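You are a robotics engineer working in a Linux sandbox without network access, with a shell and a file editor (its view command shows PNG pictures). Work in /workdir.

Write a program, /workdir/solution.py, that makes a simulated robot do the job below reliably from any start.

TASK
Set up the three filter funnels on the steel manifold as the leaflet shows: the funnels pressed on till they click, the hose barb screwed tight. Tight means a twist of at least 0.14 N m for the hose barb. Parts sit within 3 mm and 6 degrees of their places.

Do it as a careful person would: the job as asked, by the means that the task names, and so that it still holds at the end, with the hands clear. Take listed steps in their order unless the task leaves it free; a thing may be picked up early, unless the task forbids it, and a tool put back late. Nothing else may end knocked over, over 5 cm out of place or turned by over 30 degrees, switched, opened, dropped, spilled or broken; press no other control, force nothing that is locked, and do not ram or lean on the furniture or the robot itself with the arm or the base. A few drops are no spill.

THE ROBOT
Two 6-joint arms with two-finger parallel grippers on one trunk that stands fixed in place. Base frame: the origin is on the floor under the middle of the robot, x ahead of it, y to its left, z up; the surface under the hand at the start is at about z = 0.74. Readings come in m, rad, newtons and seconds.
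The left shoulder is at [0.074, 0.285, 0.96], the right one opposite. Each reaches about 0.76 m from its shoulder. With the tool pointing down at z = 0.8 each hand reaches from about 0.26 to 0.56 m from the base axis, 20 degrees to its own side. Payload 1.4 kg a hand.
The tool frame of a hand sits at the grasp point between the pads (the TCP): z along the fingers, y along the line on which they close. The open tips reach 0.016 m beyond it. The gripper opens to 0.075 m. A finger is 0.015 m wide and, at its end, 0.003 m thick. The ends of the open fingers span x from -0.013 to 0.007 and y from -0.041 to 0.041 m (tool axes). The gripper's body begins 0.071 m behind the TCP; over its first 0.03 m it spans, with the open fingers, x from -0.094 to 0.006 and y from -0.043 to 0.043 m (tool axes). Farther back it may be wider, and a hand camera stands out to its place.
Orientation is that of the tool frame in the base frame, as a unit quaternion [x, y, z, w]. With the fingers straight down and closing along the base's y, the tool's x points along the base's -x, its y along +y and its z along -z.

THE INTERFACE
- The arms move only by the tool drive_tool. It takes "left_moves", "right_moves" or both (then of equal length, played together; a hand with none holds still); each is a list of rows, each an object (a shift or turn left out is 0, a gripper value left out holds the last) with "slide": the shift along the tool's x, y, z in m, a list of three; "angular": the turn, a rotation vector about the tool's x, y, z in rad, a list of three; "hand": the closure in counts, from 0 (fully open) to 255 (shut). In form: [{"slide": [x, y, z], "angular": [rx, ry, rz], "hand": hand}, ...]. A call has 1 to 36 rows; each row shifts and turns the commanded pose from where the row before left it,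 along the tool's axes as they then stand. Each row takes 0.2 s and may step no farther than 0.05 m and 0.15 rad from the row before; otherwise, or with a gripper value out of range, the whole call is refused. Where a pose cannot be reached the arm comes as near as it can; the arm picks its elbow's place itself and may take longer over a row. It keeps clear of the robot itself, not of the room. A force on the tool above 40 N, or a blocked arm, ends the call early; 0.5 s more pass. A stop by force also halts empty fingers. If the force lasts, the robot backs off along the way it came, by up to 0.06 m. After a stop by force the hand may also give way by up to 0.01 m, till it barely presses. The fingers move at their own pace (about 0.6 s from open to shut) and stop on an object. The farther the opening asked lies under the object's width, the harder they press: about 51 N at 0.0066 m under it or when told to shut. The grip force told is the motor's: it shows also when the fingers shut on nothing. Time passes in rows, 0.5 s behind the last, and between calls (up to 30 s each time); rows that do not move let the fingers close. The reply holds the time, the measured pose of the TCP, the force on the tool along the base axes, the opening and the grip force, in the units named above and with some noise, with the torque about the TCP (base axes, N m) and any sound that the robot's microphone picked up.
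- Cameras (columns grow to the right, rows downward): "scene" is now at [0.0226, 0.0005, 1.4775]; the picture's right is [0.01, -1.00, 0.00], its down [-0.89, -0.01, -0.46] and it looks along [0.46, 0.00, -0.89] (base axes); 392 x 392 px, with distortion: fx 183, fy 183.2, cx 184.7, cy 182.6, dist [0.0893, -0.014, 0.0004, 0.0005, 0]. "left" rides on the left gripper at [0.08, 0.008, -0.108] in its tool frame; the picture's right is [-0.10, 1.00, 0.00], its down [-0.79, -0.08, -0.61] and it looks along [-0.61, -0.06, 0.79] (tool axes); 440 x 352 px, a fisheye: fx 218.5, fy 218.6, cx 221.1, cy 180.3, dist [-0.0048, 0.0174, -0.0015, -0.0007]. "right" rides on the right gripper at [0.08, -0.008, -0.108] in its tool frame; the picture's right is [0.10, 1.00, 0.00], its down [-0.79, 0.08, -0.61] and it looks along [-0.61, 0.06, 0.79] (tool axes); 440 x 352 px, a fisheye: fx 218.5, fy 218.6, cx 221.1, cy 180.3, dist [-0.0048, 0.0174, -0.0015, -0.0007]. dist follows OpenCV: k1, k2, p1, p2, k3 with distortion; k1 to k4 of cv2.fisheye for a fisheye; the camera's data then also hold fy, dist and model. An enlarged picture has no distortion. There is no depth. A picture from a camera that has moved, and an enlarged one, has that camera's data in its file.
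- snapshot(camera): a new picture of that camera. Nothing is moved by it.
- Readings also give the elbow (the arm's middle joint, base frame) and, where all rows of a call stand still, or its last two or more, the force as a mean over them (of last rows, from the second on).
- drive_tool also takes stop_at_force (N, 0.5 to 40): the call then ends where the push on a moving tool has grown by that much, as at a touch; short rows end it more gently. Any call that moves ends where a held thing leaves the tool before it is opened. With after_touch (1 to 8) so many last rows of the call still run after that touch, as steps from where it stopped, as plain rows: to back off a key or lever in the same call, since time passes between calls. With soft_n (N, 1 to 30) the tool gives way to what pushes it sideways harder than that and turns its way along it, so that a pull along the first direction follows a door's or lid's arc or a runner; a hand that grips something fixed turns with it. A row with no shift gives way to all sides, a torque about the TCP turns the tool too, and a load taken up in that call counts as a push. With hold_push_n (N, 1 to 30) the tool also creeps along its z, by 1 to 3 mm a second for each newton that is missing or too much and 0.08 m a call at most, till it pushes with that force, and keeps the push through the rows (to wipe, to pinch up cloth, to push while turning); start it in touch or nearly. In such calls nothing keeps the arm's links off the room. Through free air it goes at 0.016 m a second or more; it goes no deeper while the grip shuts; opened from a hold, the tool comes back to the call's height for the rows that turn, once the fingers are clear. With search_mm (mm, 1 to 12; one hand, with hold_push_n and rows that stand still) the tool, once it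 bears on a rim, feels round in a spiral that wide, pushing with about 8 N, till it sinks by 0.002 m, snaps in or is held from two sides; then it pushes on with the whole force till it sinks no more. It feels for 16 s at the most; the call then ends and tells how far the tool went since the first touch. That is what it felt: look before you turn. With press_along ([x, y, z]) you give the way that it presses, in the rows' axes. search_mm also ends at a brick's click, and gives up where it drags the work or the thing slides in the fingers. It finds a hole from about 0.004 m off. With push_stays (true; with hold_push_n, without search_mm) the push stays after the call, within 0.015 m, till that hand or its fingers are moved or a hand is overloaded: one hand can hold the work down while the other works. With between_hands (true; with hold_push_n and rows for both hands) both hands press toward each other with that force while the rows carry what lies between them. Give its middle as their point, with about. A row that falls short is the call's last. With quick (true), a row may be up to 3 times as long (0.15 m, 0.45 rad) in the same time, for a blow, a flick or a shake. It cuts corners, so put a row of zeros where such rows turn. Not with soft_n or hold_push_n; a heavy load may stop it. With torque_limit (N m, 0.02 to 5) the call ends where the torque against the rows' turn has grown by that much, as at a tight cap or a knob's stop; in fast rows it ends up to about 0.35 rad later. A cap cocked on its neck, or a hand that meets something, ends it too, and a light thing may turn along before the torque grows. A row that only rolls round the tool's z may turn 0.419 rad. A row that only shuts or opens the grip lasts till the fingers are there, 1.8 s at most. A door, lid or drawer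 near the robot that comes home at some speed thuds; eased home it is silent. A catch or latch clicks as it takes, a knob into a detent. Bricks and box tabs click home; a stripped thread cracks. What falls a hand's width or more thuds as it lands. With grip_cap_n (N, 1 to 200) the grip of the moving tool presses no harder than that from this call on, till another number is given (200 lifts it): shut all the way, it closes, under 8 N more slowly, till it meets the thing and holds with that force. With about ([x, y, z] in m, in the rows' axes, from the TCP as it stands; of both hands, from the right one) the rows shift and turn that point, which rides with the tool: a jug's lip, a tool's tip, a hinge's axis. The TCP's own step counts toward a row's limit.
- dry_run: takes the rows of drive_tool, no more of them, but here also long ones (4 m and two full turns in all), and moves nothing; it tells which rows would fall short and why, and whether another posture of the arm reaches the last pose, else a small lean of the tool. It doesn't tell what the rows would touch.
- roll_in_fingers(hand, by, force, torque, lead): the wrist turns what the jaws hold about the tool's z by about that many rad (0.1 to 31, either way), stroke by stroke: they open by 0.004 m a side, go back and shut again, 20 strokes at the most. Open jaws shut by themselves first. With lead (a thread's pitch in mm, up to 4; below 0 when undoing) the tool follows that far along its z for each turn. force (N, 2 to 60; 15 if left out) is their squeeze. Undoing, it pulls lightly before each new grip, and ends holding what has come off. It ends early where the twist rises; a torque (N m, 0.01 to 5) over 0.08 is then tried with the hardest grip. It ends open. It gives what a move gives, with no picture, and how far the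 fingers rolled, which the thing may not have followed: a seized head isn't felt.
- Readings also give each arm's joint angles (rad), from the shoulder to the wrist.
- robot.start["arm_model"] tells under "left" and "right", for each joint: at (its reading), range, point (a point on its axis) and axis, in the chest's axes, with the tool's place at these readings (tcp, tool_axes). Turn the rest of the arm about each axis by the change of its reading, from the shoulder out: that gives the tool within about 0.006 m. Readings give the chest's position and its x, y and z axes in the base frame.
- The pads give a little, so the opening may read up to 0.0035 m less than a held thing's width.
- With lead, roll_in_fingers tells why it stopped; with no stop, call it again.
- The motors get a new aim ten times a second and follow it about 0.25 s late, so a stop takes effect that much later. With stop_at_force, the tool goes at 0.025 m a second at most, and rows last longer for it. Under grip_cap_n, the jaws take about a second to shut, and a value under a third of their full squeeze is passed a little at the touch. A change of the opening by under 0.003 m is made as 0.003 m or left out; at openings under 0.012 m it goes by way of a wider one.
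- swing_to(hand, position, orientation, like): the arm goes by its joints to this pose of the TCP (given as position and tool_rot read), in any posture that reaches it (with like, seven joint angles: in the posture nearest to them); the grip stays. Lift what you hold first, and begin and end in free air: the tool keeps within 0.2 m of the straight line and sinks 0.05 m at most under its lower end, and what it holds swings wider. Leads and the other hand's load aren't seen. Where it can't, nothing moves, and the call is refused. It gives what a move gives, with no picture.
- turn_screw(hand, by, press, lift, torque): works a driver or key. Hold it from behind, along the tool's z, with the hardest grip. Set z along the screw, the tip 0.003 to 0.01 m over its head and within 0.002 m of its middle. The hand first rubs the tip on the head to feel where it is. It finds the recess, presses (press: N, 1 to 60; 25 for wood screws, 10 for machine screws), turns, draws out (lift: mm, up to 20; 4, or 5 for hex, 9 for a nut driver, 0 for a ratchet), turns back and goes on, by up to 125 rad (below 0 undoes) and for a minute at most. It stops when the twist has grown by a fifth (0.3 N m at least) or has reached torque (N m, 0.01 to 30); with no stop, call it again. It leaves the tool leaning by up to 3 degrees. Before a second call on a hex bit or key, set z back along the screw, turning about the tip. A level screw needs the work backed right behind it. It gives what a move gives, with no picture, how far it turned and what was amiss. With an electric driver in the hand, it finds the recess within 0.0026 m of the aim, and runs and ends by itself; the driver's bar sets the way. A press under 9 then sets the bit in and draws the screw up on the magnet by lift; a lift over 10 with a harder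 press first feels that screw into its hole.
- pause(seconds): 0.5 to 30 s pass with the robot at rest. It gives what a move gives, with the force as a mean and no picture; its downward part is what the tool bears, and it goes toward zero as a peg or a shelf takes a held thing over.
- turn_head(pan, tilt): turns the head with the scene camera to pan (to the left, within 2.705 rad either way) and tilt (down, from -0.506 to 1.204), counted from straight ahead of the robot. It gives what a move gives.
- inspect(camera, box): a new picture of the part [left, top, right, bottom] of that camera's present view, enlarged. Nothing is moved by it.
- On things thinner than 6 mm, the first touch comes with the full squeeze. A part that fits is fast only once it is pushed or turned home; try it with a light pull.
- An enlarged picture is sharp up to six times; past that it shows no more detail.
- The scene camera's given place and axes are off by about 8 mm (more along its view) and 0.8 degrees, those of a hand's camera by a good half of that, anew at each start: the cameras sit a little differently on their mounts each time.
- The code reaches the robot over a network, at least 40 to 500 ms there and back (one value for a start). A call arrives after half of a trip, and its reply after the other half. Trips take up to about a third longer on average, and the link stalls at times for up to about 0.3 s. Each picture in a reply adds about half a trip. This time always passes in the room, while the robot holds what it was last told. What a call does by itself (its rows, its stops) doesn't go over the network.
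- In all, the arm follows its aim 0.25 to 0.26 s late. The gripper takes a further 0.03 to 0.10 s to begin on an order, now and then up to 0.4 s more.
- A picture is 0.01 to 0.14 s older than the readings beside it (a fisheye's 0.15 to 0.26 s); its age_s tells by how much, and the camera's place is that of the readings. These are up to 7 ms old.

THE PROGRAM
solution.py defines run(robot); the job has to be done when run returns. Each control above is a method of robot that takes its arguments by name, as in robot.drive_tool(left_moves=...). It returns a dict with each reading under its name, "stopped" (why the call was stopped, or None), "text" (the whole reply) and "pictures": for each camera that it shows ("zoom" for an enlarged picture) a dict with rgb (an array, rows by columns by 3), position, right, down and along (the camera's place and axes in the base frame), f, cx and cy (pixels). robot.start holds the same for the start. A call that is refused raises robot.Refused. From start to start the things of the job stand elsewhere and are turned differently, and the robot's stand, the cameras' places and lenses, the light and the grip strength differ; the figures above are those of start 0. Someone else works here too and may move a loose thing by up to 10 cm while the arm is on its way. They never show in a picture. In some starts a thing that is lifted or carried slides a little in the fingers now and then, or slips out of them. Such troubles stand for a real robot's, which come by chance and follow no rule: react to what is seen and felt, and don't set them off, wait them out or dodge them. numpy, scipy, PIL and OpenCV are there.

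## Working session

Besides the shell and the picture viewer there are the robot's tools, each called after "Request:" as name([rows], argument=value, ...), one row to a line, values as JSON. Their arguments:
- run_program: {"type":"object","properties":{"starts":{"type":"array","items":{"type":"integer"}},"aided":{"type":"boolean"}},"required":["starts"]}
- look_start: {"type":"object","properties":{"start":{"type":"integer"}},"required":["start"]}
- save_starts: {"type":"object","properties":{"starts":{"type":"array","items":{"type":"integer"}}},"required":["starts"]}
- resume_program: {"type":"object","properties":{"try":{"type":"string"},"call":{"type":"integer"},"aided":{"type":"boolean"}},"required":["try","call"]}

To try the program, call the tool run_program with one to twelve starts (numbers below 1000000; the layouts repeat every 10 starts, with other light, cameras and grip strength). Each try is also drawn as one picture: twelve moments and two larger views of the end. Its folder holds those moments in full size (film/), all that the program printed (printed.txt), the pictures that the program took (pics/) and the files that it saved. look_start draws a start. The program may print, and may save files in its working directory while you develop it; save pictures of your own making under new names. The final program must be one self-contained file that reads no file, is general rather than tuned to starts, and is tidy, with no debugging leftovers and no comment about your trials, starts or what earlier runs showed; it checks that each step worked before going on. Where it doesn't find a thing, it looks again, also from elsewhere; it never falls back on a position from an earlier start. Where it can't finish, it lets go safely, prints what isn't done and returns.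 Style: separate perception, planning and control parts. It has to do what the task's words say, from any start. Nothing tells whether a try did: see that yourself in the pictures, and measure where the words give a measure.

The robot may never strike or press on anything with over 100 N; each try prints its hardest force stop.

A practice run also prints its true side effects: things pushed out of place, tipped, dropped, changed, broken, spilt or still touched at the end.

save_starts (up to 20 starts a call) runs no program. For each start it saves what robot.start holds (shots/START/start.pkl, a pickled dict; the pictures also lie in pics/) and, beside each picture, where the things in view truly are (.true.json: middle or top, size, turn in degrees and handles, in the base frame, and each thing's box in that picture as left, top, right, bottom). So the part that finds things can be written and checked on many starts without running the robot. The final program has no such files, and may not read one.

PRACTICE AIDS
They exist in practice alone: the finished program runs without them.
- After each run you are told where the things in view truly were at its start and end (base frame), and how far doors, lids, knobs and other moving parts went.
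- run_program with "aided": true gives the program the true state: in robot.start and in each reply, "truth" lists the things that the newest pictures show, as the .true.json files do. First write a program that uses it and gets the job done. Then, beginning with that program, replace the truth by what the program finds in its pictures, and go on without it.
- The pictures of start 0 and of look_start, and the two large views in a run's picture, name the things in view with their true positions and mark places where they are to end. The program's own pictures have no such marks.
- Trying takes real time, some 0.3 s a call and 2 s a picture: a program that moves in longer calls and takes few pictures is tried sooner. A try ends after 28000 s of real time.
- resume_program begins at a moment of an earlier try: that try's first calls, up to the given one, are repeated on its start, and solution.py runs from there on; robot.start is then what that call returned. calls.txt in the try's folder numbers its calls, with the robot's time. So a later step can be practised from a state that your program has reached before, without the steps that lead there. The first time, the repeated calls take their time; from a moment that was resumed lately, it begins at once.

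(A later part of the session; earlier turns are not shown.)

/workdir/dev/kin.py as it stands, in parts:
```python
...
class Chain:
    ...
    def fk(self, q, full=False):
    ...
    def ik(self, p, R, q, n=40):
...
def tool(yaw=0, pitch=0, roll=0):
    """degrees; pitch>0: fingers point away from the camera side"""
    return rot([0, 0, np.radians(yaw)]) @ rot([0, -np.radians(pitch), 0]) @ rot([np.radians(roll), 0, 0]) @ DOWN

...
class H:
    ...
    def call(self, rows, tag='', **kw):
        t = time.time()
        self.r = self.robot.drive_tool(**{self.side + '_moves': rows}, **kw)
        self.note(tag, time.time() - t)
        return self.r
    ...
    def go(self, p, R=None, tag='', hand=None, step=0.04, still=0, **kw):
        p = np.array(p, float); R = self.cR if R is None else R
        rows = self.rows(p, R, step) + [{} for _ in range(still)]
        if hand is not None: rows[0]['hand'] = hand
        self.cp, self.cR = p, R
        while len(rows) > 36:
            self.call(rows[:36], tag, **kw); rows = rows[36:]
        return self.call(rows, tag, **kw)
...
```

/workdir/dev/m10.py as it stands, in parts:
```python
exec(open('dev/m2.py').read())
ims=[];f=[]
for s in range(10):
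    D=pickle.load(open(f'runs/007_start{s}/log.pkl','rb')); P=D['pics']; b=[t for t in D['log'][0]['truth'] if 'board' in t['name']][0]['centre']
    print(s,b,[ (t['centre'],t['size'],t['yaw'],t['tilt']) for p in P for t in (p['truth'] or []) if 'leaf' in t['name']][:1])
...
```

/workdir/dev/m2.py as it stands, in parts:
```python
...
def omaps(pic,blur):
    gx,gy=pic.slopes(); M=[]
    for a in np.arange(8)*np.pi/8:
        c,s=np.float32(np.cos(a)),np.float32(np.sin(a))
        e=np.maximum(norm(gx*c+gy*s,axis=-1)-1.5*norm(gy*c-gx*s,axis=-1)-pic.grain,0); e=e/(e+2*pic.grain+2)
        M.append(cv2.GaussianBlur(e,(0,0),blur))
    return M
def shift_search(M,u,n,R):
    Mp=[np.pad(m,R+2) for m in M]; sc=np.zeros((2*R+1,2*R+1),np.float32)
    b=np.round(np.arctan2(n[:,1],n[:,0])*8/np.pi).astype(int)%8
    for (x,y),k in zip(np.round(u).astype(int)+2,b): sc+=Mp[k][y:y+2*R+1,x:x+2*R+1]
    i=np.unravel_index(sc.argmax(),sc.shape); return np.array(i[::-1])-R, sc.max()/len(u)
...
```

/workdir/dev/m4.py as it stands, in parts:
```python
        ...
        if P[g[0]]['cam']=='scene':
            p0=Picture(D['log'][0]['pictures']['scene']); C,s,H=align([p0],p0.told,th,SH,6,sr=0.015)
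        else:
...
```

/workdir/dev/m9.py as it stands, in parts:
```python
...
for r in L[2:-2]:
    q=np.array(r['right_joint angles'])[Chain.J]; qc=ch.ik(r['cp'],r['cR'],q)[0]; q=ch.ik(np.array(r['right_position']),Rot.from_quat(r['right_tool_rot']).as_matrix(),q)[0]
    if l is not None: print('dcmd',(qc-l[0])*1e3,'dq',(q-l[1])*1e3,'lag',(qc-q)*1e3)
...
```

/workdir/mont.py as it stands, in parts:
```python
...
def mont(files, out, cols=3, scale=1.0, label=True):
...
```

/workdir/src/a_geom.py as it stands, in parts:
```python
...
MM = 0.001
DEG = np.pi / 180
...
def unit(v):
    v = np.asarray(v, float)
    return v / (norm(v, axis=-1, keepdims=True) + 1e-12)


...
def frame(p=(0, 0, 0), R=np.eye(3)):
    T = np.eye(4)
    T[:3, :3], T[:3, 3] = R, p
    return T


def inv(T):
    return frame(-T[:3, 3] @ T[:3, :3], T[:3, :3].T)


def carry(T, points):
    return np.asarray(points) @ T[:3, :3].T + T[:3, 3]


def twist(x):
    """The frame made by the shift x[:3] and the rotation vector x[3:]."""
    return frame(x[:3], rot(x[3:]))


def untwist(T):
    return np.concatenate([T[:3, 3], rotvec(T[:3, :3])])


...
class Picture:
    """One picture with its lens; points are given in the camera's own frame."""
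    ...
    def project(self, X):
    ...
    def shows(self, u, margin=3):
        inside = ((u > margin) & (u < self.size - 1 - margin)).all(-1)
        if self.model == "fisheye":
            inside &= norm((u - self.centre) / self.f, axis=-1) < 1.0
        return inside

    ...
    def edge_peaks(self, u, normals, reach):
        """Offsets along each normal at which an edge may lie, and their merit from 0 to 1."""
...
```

View /workdir/tmp/a.png

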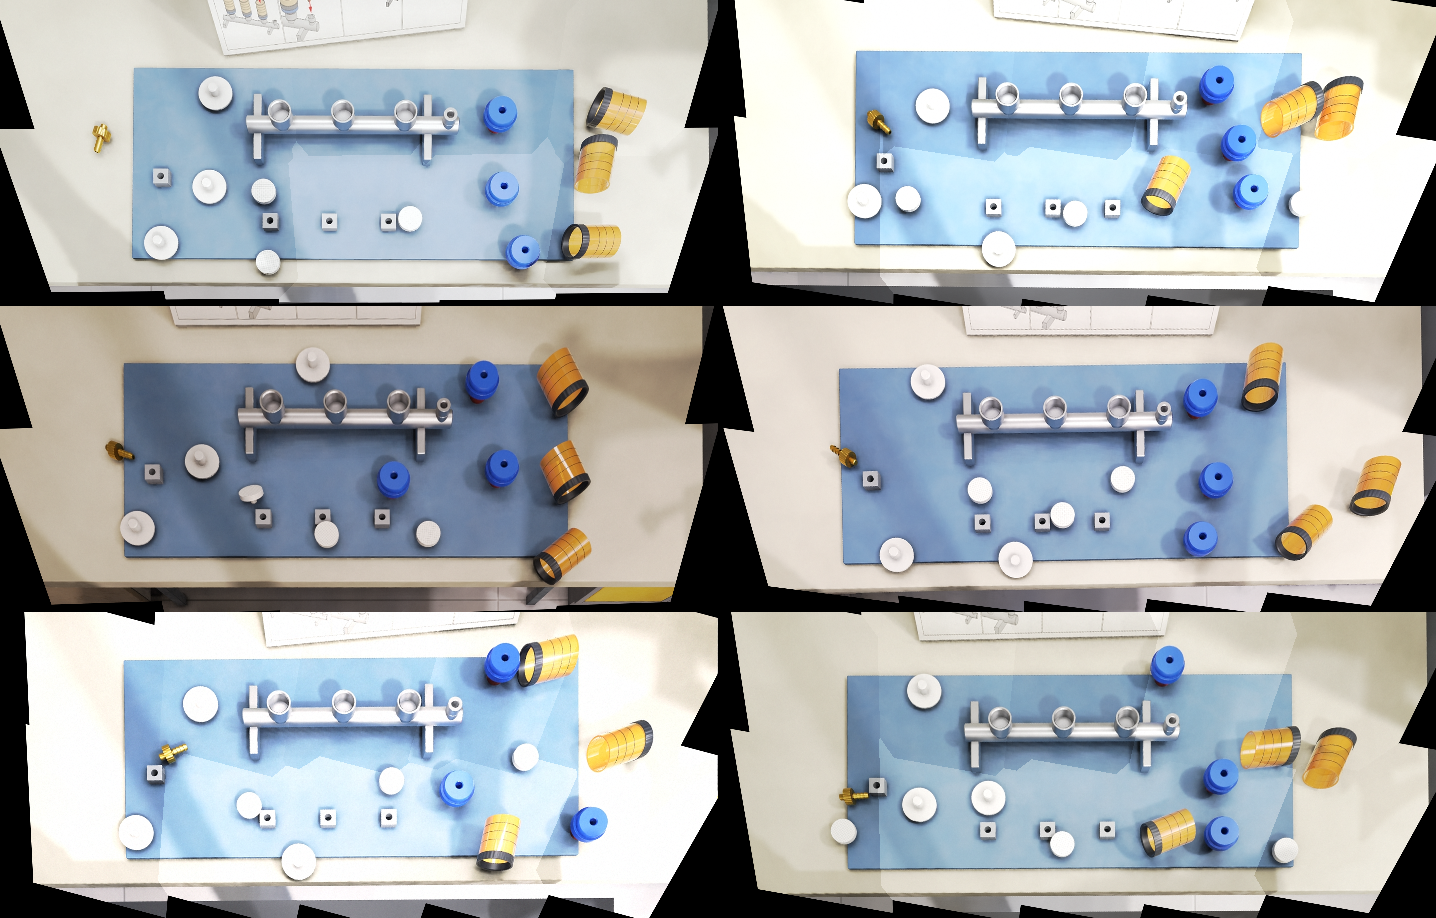

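View /workdir/tmp/b.png

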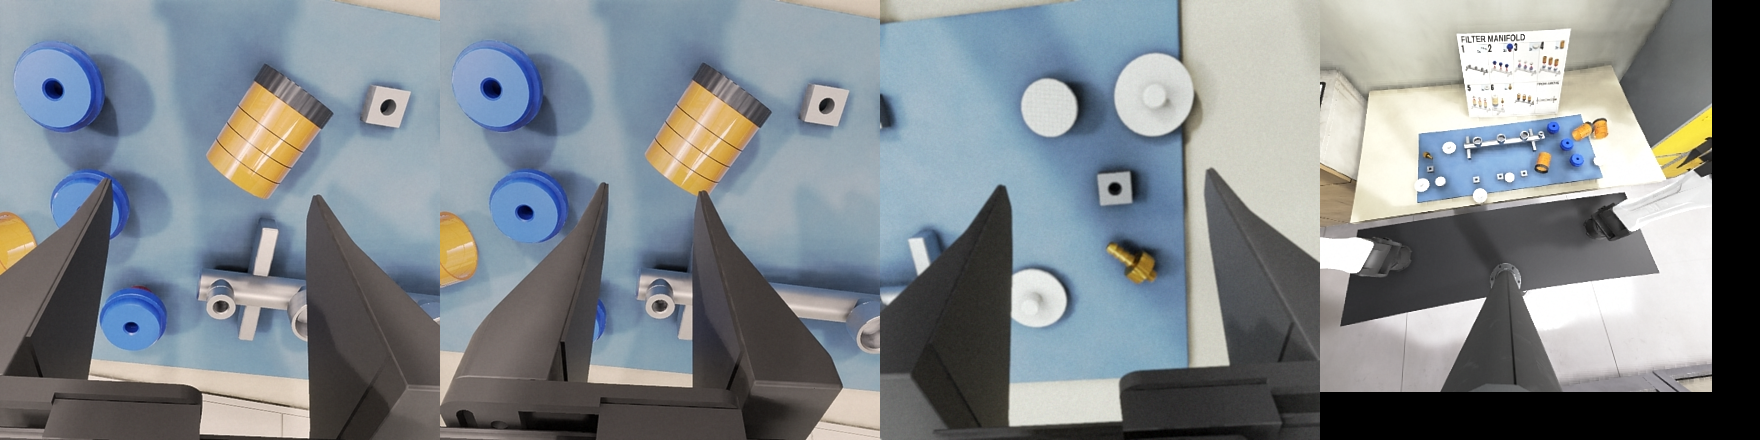

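```bash
cd /workdir; cat > dev/m11.py <<'E'
exec(open('dev/m2.py').read())
np.set_printoptions(suppress=True,precision=2,linewidth=200)
U=np.repeat([MM,DEG],3)
data=[]
for s in range(10):
    D=pickle.load(open(f'runs/007_start{s}/log.pkl','rb')); P=D['pics']; st=D['log'][0]
    for side,ii in (('right',(0,1)),('left',(3,4))):
        M=inv(frame(st[side+'_position'],Rotation.from_quat(st[side+'_tool_rot']).as_matrix()))@Picture(st['pictures'][side]).told
        data.append((M,[(Picture(P[i]),P[i]['r'][side+'_width']) for i in ii]))
print([[w for p,w in d[1]] for d in data[:6]], untwist(data[0][0])/U, untwist(data[2][0])/U)
V0=np.array([[6.5,19,-50],[6.5,9,-20],[6.5,5.3,-8],[6.5,3,16],[6.5,0,16],[-4.5,0,16],[-13,0,0],[-27,0.5,-16],[-56,1,-34]],float)
def pts(V,w):
    X=[];T=[]
    for sg in (1,-1):
        W=(V*MM+[0,w/2,0])*[1,sg,1]
        for a,b,n in zip(W[:-1],W[1:],(14,7,10,3,6,6,8,10)):
            X.append(a+((np.arange(n)+(1 if n==3 else .5))/(n+(n==3)))[:,None]*(b-a)); T.append(np.tile(unit(b-a)*sg,(n,1)))
    return np.vstack(X),np.vstack(T)
V=V0.copy(); m=np.zeros((len(data),6))
def pr(V,M,mm,pic,w):
    X,T=pts(V,w); A=inv(M@twist(mm*U)); u=pic.project(carry(A,X)); t=unit(pic.project(carry(A,X+T*1e-4))-u); return u,np.c_[-t[:,1],t[:,0]]
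for k,(M,pw) in enumerate(data):
    pic,w=pw[0]; om=omaps(pic,1.5); best=(0,)
    for dz in range(-10,11,2):
        u,n=pr(V,M,np.array([0,0,dz,0,0,0]),pic,w); ok=pic.shows(u); d,s=shift_search(om,u[ok],n[ok],30)
        if s>best[0]: best=(s,[*(-d*130/pic.f),dz,0,0,0])
    m[k]=best[1]
for reach,s in ((12,6),(10,4),(6,3),(5,2),(4,1.3),(3,1),(3,.8),(3,.8)):
    ob=[]
    for k,(M,pw) in enumerate(data):
        for pic,w in pw:
            u,n=pr(V,M,m[k],pic,w); o,q=pic.edge_peaks(u,n,reach); q=q**2*np.exp(-.5*(o/s)**2); j=q.argmax(1); r=np.arange(len(j))
            ob.append((k,M,pic,w,n,u+o[r,j,None]*n,np.sqrt(q[r,j])*pic.shows(u)))
    def res(x):
        V=x[:V0.size].reshape(-1,3); m=x[V0.size:].reshape(-1,6)
        return np.concatenate([((pr(V,M,m[k],pic,w)[0]-t)*n).sum(1)*q/s*.5 for k,M,pic,w,n,t,q in ob]+[(V-V0).ravel()/2,(m/[3,3,4,.35,.35,.35]).ravel()])
    x=least_squares(res,np.r_[V.ravel(),m.ravel()],max_nfev=2).x; V=x[:V0.size].reshape(-1,3); m=x[V0.size:].reshape(-1,6)
print(V); print(m[[8,9,18,19,6,7]]@np.kron(np.eye(2),data[0][0][:3,:3]).T); print(m.mean(0),m.std(0))
ims=[]
for k,M,pic,w,n,t,q in ob[::5]:
    im=cv2.resize(pic.rgb[:,:,::-1],None,fx=2,fy=2,interpolation=cv2.INTER_CUBIC)
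    for v in pr(V,M,m[k],pic,w)[0]: cv2.circle(im,tuple(np.int32(((v+.5)*2-.5)*8)),8,(0,0,255),-1,cv2.LINE_AA,3)
    ims.append(im[300:650,80:800])
mont(ims[:4],'tmp/a.png',2)
E
OMP_NUM_THREADS=1 python3 dev/m11.py
```

```text
[[0.0749, 0.0334], [0.0749, 0.0334], [0.075, 0.0334], [0.075, 0.034], [0.075, 0.0335], [0.075, 0.0337]] [  79.     -8.62 -109.08  -30.57  -27.85   81.09] [  78.81   -8.57 -109.21  -30.48  -27.72   81.09]
[[  6.38  22.33 -48.61]
 [  6.33   9.42 -17.79]
 [  6.     7.41 -11.79]
 [  5.99   2.63  15.06]
 [  5.13   0.2   15.08]
 [ -5.06   0.14  15.03]
 [-16.61   0.02   1.77]
 [-29.97   0.86 -13.37]
 [-52.45   2.5  -37.25]]
[[ 2.9  -0.47  1.56 -0.31 -0.38  0.48]
 [-3.44 -1.26 -0.54  0.1  -0.16  0.09]
 [-3.02  1.36  7.64  0.01  0.12  0.1 ]
 [ 4.66  4.26 -0.45  0.02 -0.45 -0.18]
 [-4.75 -1.82  4.14 -0.71 -0.19 -0.03]
 [-1.78 -3.61 -0.22 -0.31  0.2  -0.04]]
[ 0.89 -0.66 -0.44  0.02  0.1   0.11] [2.51 2.19 4.96 0.23 0.22 0.25]
```

View /workdir/tmp/a.png

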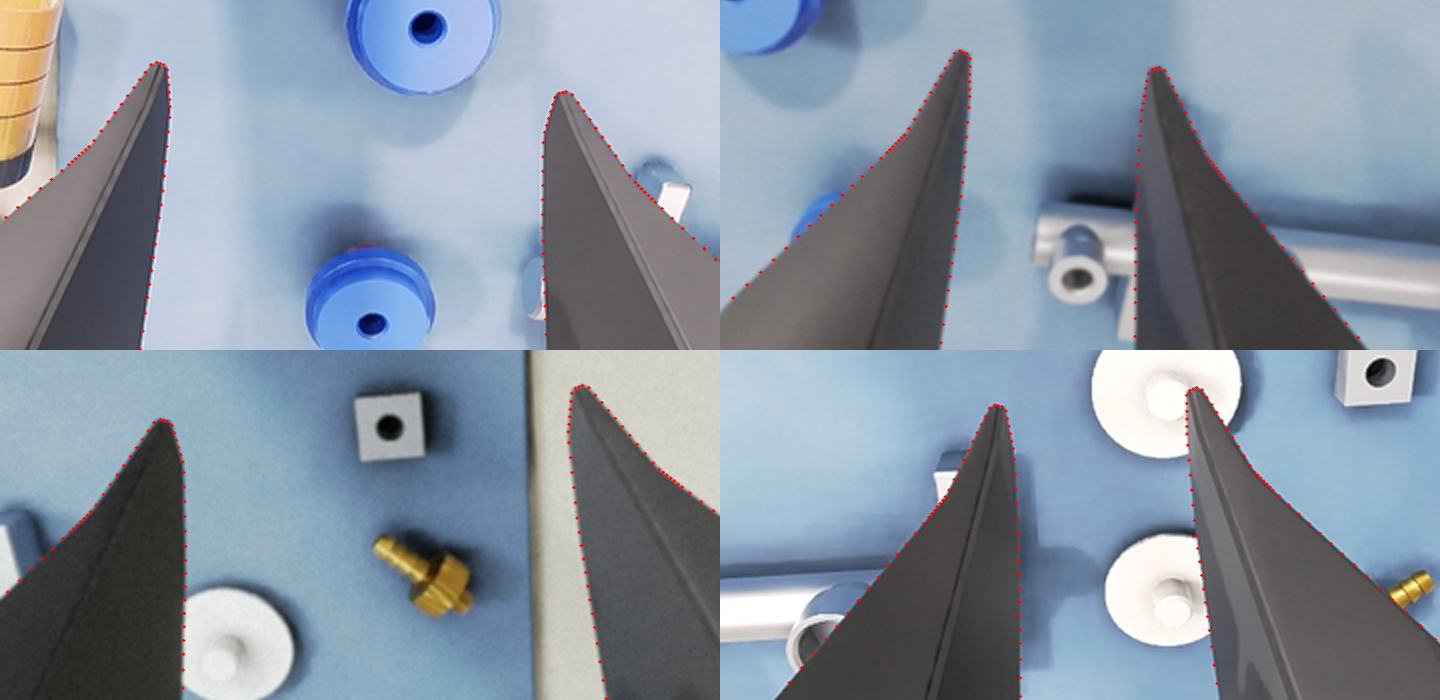

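```bash
cd /workdir; cat > dev/e5.py <<'E'
def run(robot):
    np.set_printoptions(suppress=True,precision=2,linewidth=200)
    R = H(robot, 'right')
    def note(self,tag,dt=0):
        q=self.chain.ik(self.p,self.R,self.q)[0]; qc=self.chain.ik(self.cp,self.cR,q)[0]; p,_,P,A=self.chain.fk(q,True)
        F=np.array(self.r.get('right_mean force',self.r['right_ft_force'])); tau=np.cross(A,p-P)@F+A@np.array(self.r['right_moment'])
        print(tag,'t',self.r['time'],self.p*1000,'F',F,'lag',np.round((qc-q)*1e3),'tau',tau,self.r['stopped'] or '', [l for l in self.r['text'].split('\n') if not l.startswith(('left','right_','right j','chest','head','time'))])
    H.note=note
    for pitch in (0,35):
        R.go([0.385,-0.04,0.85],tool(20,pitch),'up',hand=255)
        R.go([0.385,-0.04,0.775],None,'near',still=3)
        for z in (0.76,0.755,0.745,0.735,0.72):
            R.go([0.385,-0.04,z],None,str(z),still=3,step=0.004)
            if R.r['stopped'] or abs(R.r['right_ft_force'][2])>24: break
        R.go([0.385,-0.04,0.78],None,'back',still=3)
        R.go([0.385,-0.04,0.768],None,'near',still=3)
        for f in (10,25):
            R.call([{}]*15,'push%d'%f,hold_push_n=f,press_along=(R.cR.T@[0,0,-1]).tolist(),push_stays=True)
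        R.call([{}]*3,'still')
        R.go([0.385,-0.04,0.85],None,'back',still=3)
        R.cp,R.cR=R.p,R.R
E
cat dev/kin.py dev/e5.py > solution.py
```

```text
(no output)
```

Request:
run_program(starts=[4])

```text
start 4: the program ran to its end; ended at 52 s after 26 calls; force stops 0; side effects: none; picture: runs/008_start4/film.png
truly, at the start (base frame, m): filter base middle [0.579, -0.238, 0.769], turned -3.0 degrees; filter support middle [0.287, 0.09, 0.757], turned -77.0 degrees; funnel lid middle [0.492, 0.225, 0.76], turned -90.0 degrees; filter base middle [0.399, -0.263, 0.769], turned -90.0 degrees; filter support middle [0.271, 0.024, 0.757], turned 82.0 degrees; funnel lid middle [0.348, 0.372, 0.758], turned -2.0 degrees; filter base middle [0.27, -0.228, 0.769], turned -110.0 degrees; filter support middle [0.386, -0.181, 0.757], turned -101.0 degrees; funnel lid middle [0.267, 0.282, 0.76], turned 30.0 degrees; filter funnel middle [0.503, -0.441, 0.768], turned -153.0 degrees; filter funnel middle [0.409, -0.369, 0.776], turned -121.0 degrees; filter funnel middle [0.268, -0.334, 0.775], turned -80.0 degrees; hose barb middle [0.432, 0.37, 0.753], turned 19.0 degrees; steel manifold middle [0.477, -0.02, 0.778], turned -90.0 degrees; blue work board middle [0.427, -0.02, 0.75], turned -90.0 degrees
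truly, at the end (base frame, m): filter base middle [0.579, -0.238, 0.769], turned -3.0 degrees; filter support middle [0.287, 0.09, 0.757], turned -77.0 degrees; funnel lid middle [0.492, 0.225, 0.76], turned -90.0 degrees; filter base middle [0.399, -0.263, 0.769], turned -90.0 degrees; filter support middle [0.271, 0.024, 0.757], turned 82.0 degrees; funnel lid middle [0.348, 0.372, 0.758], turned -2.0 degrees; filter base middle [0.27, -0.228, 0.769], turned -110.0 degrees; filter support middle [0.386, -0.181, 0.757], turned -101.0 degrees; funnel lid middle [0.267, 0.282, 0.76], turned 30.0 degrees; filter funnel middle [0.503, -0.441, 0.768], turned -153.0 degrees; filter funnel middle [0.412, -0.371, 0.776], turned -40.0 degrees; filter funnel middle [0.269, -0.339, 0.775], turned -83.0 degrees; hose barb middle [0.432, 0.37, 0.753], turned 19.0 degrees; blue work board middle [0.427, -0.02, 0.75], turned -90.0 degrees; steel manifold middle [0.477, -0.02, 0.778], turned -90.0 degrees; filter manifold leaflet middle [0.748, 0.012, 0.873], turned -94.0 degrees
  8.   3.   2.] tau [-0.06  0.12 -0.08 -0.13  0.04 -0.01]  []
near t 16.3 [385.8 -39.5 771.9] F [-0.34 -0.6   0.54] lag [ 1. 12. -4.  0.  3.  2.] tau [-0.11 -0.1   0.12  0.17  0.05 -0.02]  []
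push10 t 19.9 [385.6 -39.5 764.5] F [-0.85 -1.28  6.95] lag [ 1. -5. -5. 15.  4.  2.] tau [-0.17 -2.44 -0.74  0.67 -0.03 -0.07]  []
push25 t 23.5 [385.4 -39.2 763.4] F [-2.13 -3.03 20.72] lag [  1. -15.   9.   3.   6.   2.] tau [-0.42 -7.45 -2.47  1.82 -0.13 -0.1 ]  []
still t 24.7 [385.4 -39.2 763.4] F [-1.96 -3.04 24.34] lag [  1. -15.   9.   3.   6.   2.] tau [-0.5  -8.83 -3.1   2.02 -0.16 -0.07]  []
back t 26.6 [383.  -41.6 783.4] F [ 0.9   0.44 -0.44] lag [   3.  -90. -116.  196.    7.    3.] tau [-0.08  0.01 -0.25 -0.25  0.03 -0.01]  []
up t 28.2 [386.  -38.6 850. ] F [0.2 0.6 0.4] lag [ 2. -3.  3.  4.  8.  1.] tau [ 0.15 -0.23 -0.33 -0.17 -0.12  0.05]  []
near t 29.8 [387.1 -38.6 778.9] F [-0.36 -0.31  0.19] lag [-1.  8.  1.  3. -5.  1.] tau [-0.03  0.04  0.17  0.12  0.02  0.  ]  []
0.76 t 31.8 [388.2 -37.4 765.3] F [-0.13  0.06  0.23] lag [-2.  9.  9. -6. -5.  3.] tau [ 0.07 -0.09 -0.05 -0.02 -0.04 -0.  ]  []
0.755 t 33.4 [387.6 -36.6 761.1] F [ 0.23 -0.28  0.53] lag [-5. 12.  8. -6. -7.  2.] tau [-0.17 -0.2  -0.12 -0.04  0.09 -0.  ]  []
0.745 t 35.2 [388.2 -36.6 758.4] F [-3.56 -2.54  6.91] lag [ -5.  35.   7. -25.  -9.   2.] tau [ 0.05 -1.85  0.11  0.31  0.15 -0.02]  []
0.735 t 37.1 [389.1 -37.3 757.8] F [-7.08 -4.04 13.93] lag [ -8.  65.   6. -52. -23.   4.] tau [ 0.53 -3.93 -0.13  0.41  0.12 -0.07]  []
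0.72 t 39.1 [389.1 -37.1 757. ] F [-15.88  -9.3   29.18] lag [-15. 112.   2. -91. -39.  11.] tau [ 1.08 -7.93  0.32  1.15  0.35 -0.17]  []
back t 40.7 [382.6 -40.7 778.3] F [-0.42  0.04 -0.42] lag [-13.  -3.  -2.  -3. -25.   3.] tau [ 0.13  0.21  0.22  0.1  -0.03 -0.02]  []
near t 42.1 [386.2 -36.8 773.7] F [-0.22  0.15  0.29] lag [-13.  11.   4.  -3. -23.   3.] tau [ 0.12 -0.06 -0.01  0.03  0.01 -0.04]  []
push10 t 45.7 [386.9 -35.9 758.2] F [-3.91 -2.28  8.03] lag [-14. -39.  -1.  55. -23.   2.] tau [ 0.29 -2.2  -0.05  0.3   0.09 -0.08]  []
push25 t 49.3 [386.9 -35.4 757.2] F [-12.76  -7.18  23.64] lag [-21. -43.  -4.  66. -39.   7.] tau [ 1.06 -6.49  0.12  0.87  0.21 -0.17]  []
still t 50.5 [386.9 -35.4 757.3] F [-13.4   -8.16  25.82] lag [-21. -43.  -4.  65. -39.   7.] tau [ 0.82 -7.09  0.09  0.94  0.35 -0.12]  []
back t 52.4 [384.8 -38.4 808.1] F [ 0.27 -0.22 -0.24] lag [ -12. -101.  -63.  169.  -21.    3.] tau [-0.16  0.1   0.06  0.02  0.11 -0.03]  []
```

```bash
cd /workdir; d=$(ls -d runs/* | tail -1); head -12 $d/printed.txt
```

```text
up t 2.4 [384.2 -42.4 853.6] F [-2.2 -1.8 -1.1] lag [ 5. 13. -8. -5.  4.  4.] tau [-0.01  0.76  1.07  0.66 -0.02 -0.05]  []
near t 4.0 [387.1 -38.9 780. ] F [ 0.42  0.21 -0.06] lag [  2.   4.  15. -14.   4.   3.] tau [-0.05  0.01 -0.07 -0.04  0.01  0.01]  []
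0.76 t 6.0 [386.7 -39.  765.4] F [ 0.54 -0.48  3.69] lag [  2.   9.   7. -10.   4.   2.] tau [-0.33 -1.49 -0.73  0.12  0.04  0.  ]  []
0.755 t 7.6 [387.  -39.4 765.2] F [-0.21 -0.43  4.35] lag [  3.  18.  10. -23.   4.   2.] tau [-0.09 -1.65 -0.66  0.28 -0.04 -0.01]  []
0.745 t 9.4 [386.8 -39.2 764.9] F [-0.51 -1.22  7.04] lag [  2.  38.  15. -47.   4.   1.] tau [-0.28 -2.53 -0.86  0.61  0.02 -0.03]  []
0.735 t 11.2 [386.4 -38.9 764.4] F [-0.83 -1.2  11.65] lag [  1.  59.  17. -70.   4.   2.] tau [-0.18 -4.33 -1.64  0.84 -0.07 -0.02]  []
0.72 t 13.3 [386.  -38.5 764. ] F [-1.89 -2.58 17.71] lag [  -0.   87.   26. -111.    4.    1.] tau [-0.36 -6.33 -2.07  1.59 -0.11 -0.06]  []
back t 14.9 [382.8 -41.9 774.5] F [ 0.57  0.25 -0.5 ] lag [  1.  -9. -10.   8.   3.   2.] tau [-0.06  0.12 -0.08 -0.13  0.04 -0.01]  []
near t 16.3 [385.8 -39.5 771.9] F [-0.34 -0.6   0.54] lag [ 1. 12. -4.  0.  3.  2.] tau [-0.11 -0.1   0.12  0.17  0.05 -0.02]  []
push10 t 19.9 [385.6 -39.5 764.5] F [-0.85 -1.28  6.95] lag [ 1. -5. -5. 15.  4.  2.] tau [-0.17 -2.44 -0.74  0.67 -0.03 -0.07]  []
push25 t 23.5 [385.4 -39.2 763.4] F [-2.13 -3.03 20.72] lag [  1. -15.   9.   3.   6.   2.] tau [-0.42 -7.45 -2.47  1.82 -0.13 -0.1 ]  []
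still t 24.7 [385.4 -39.2 763.4] F [-1.96 -3.04 24.34] lag [  1. -15.   9.   3.   6.   2.] tau [-0.5  -8.83 -3.1   2.02 -0.16 -0.07]  []
```

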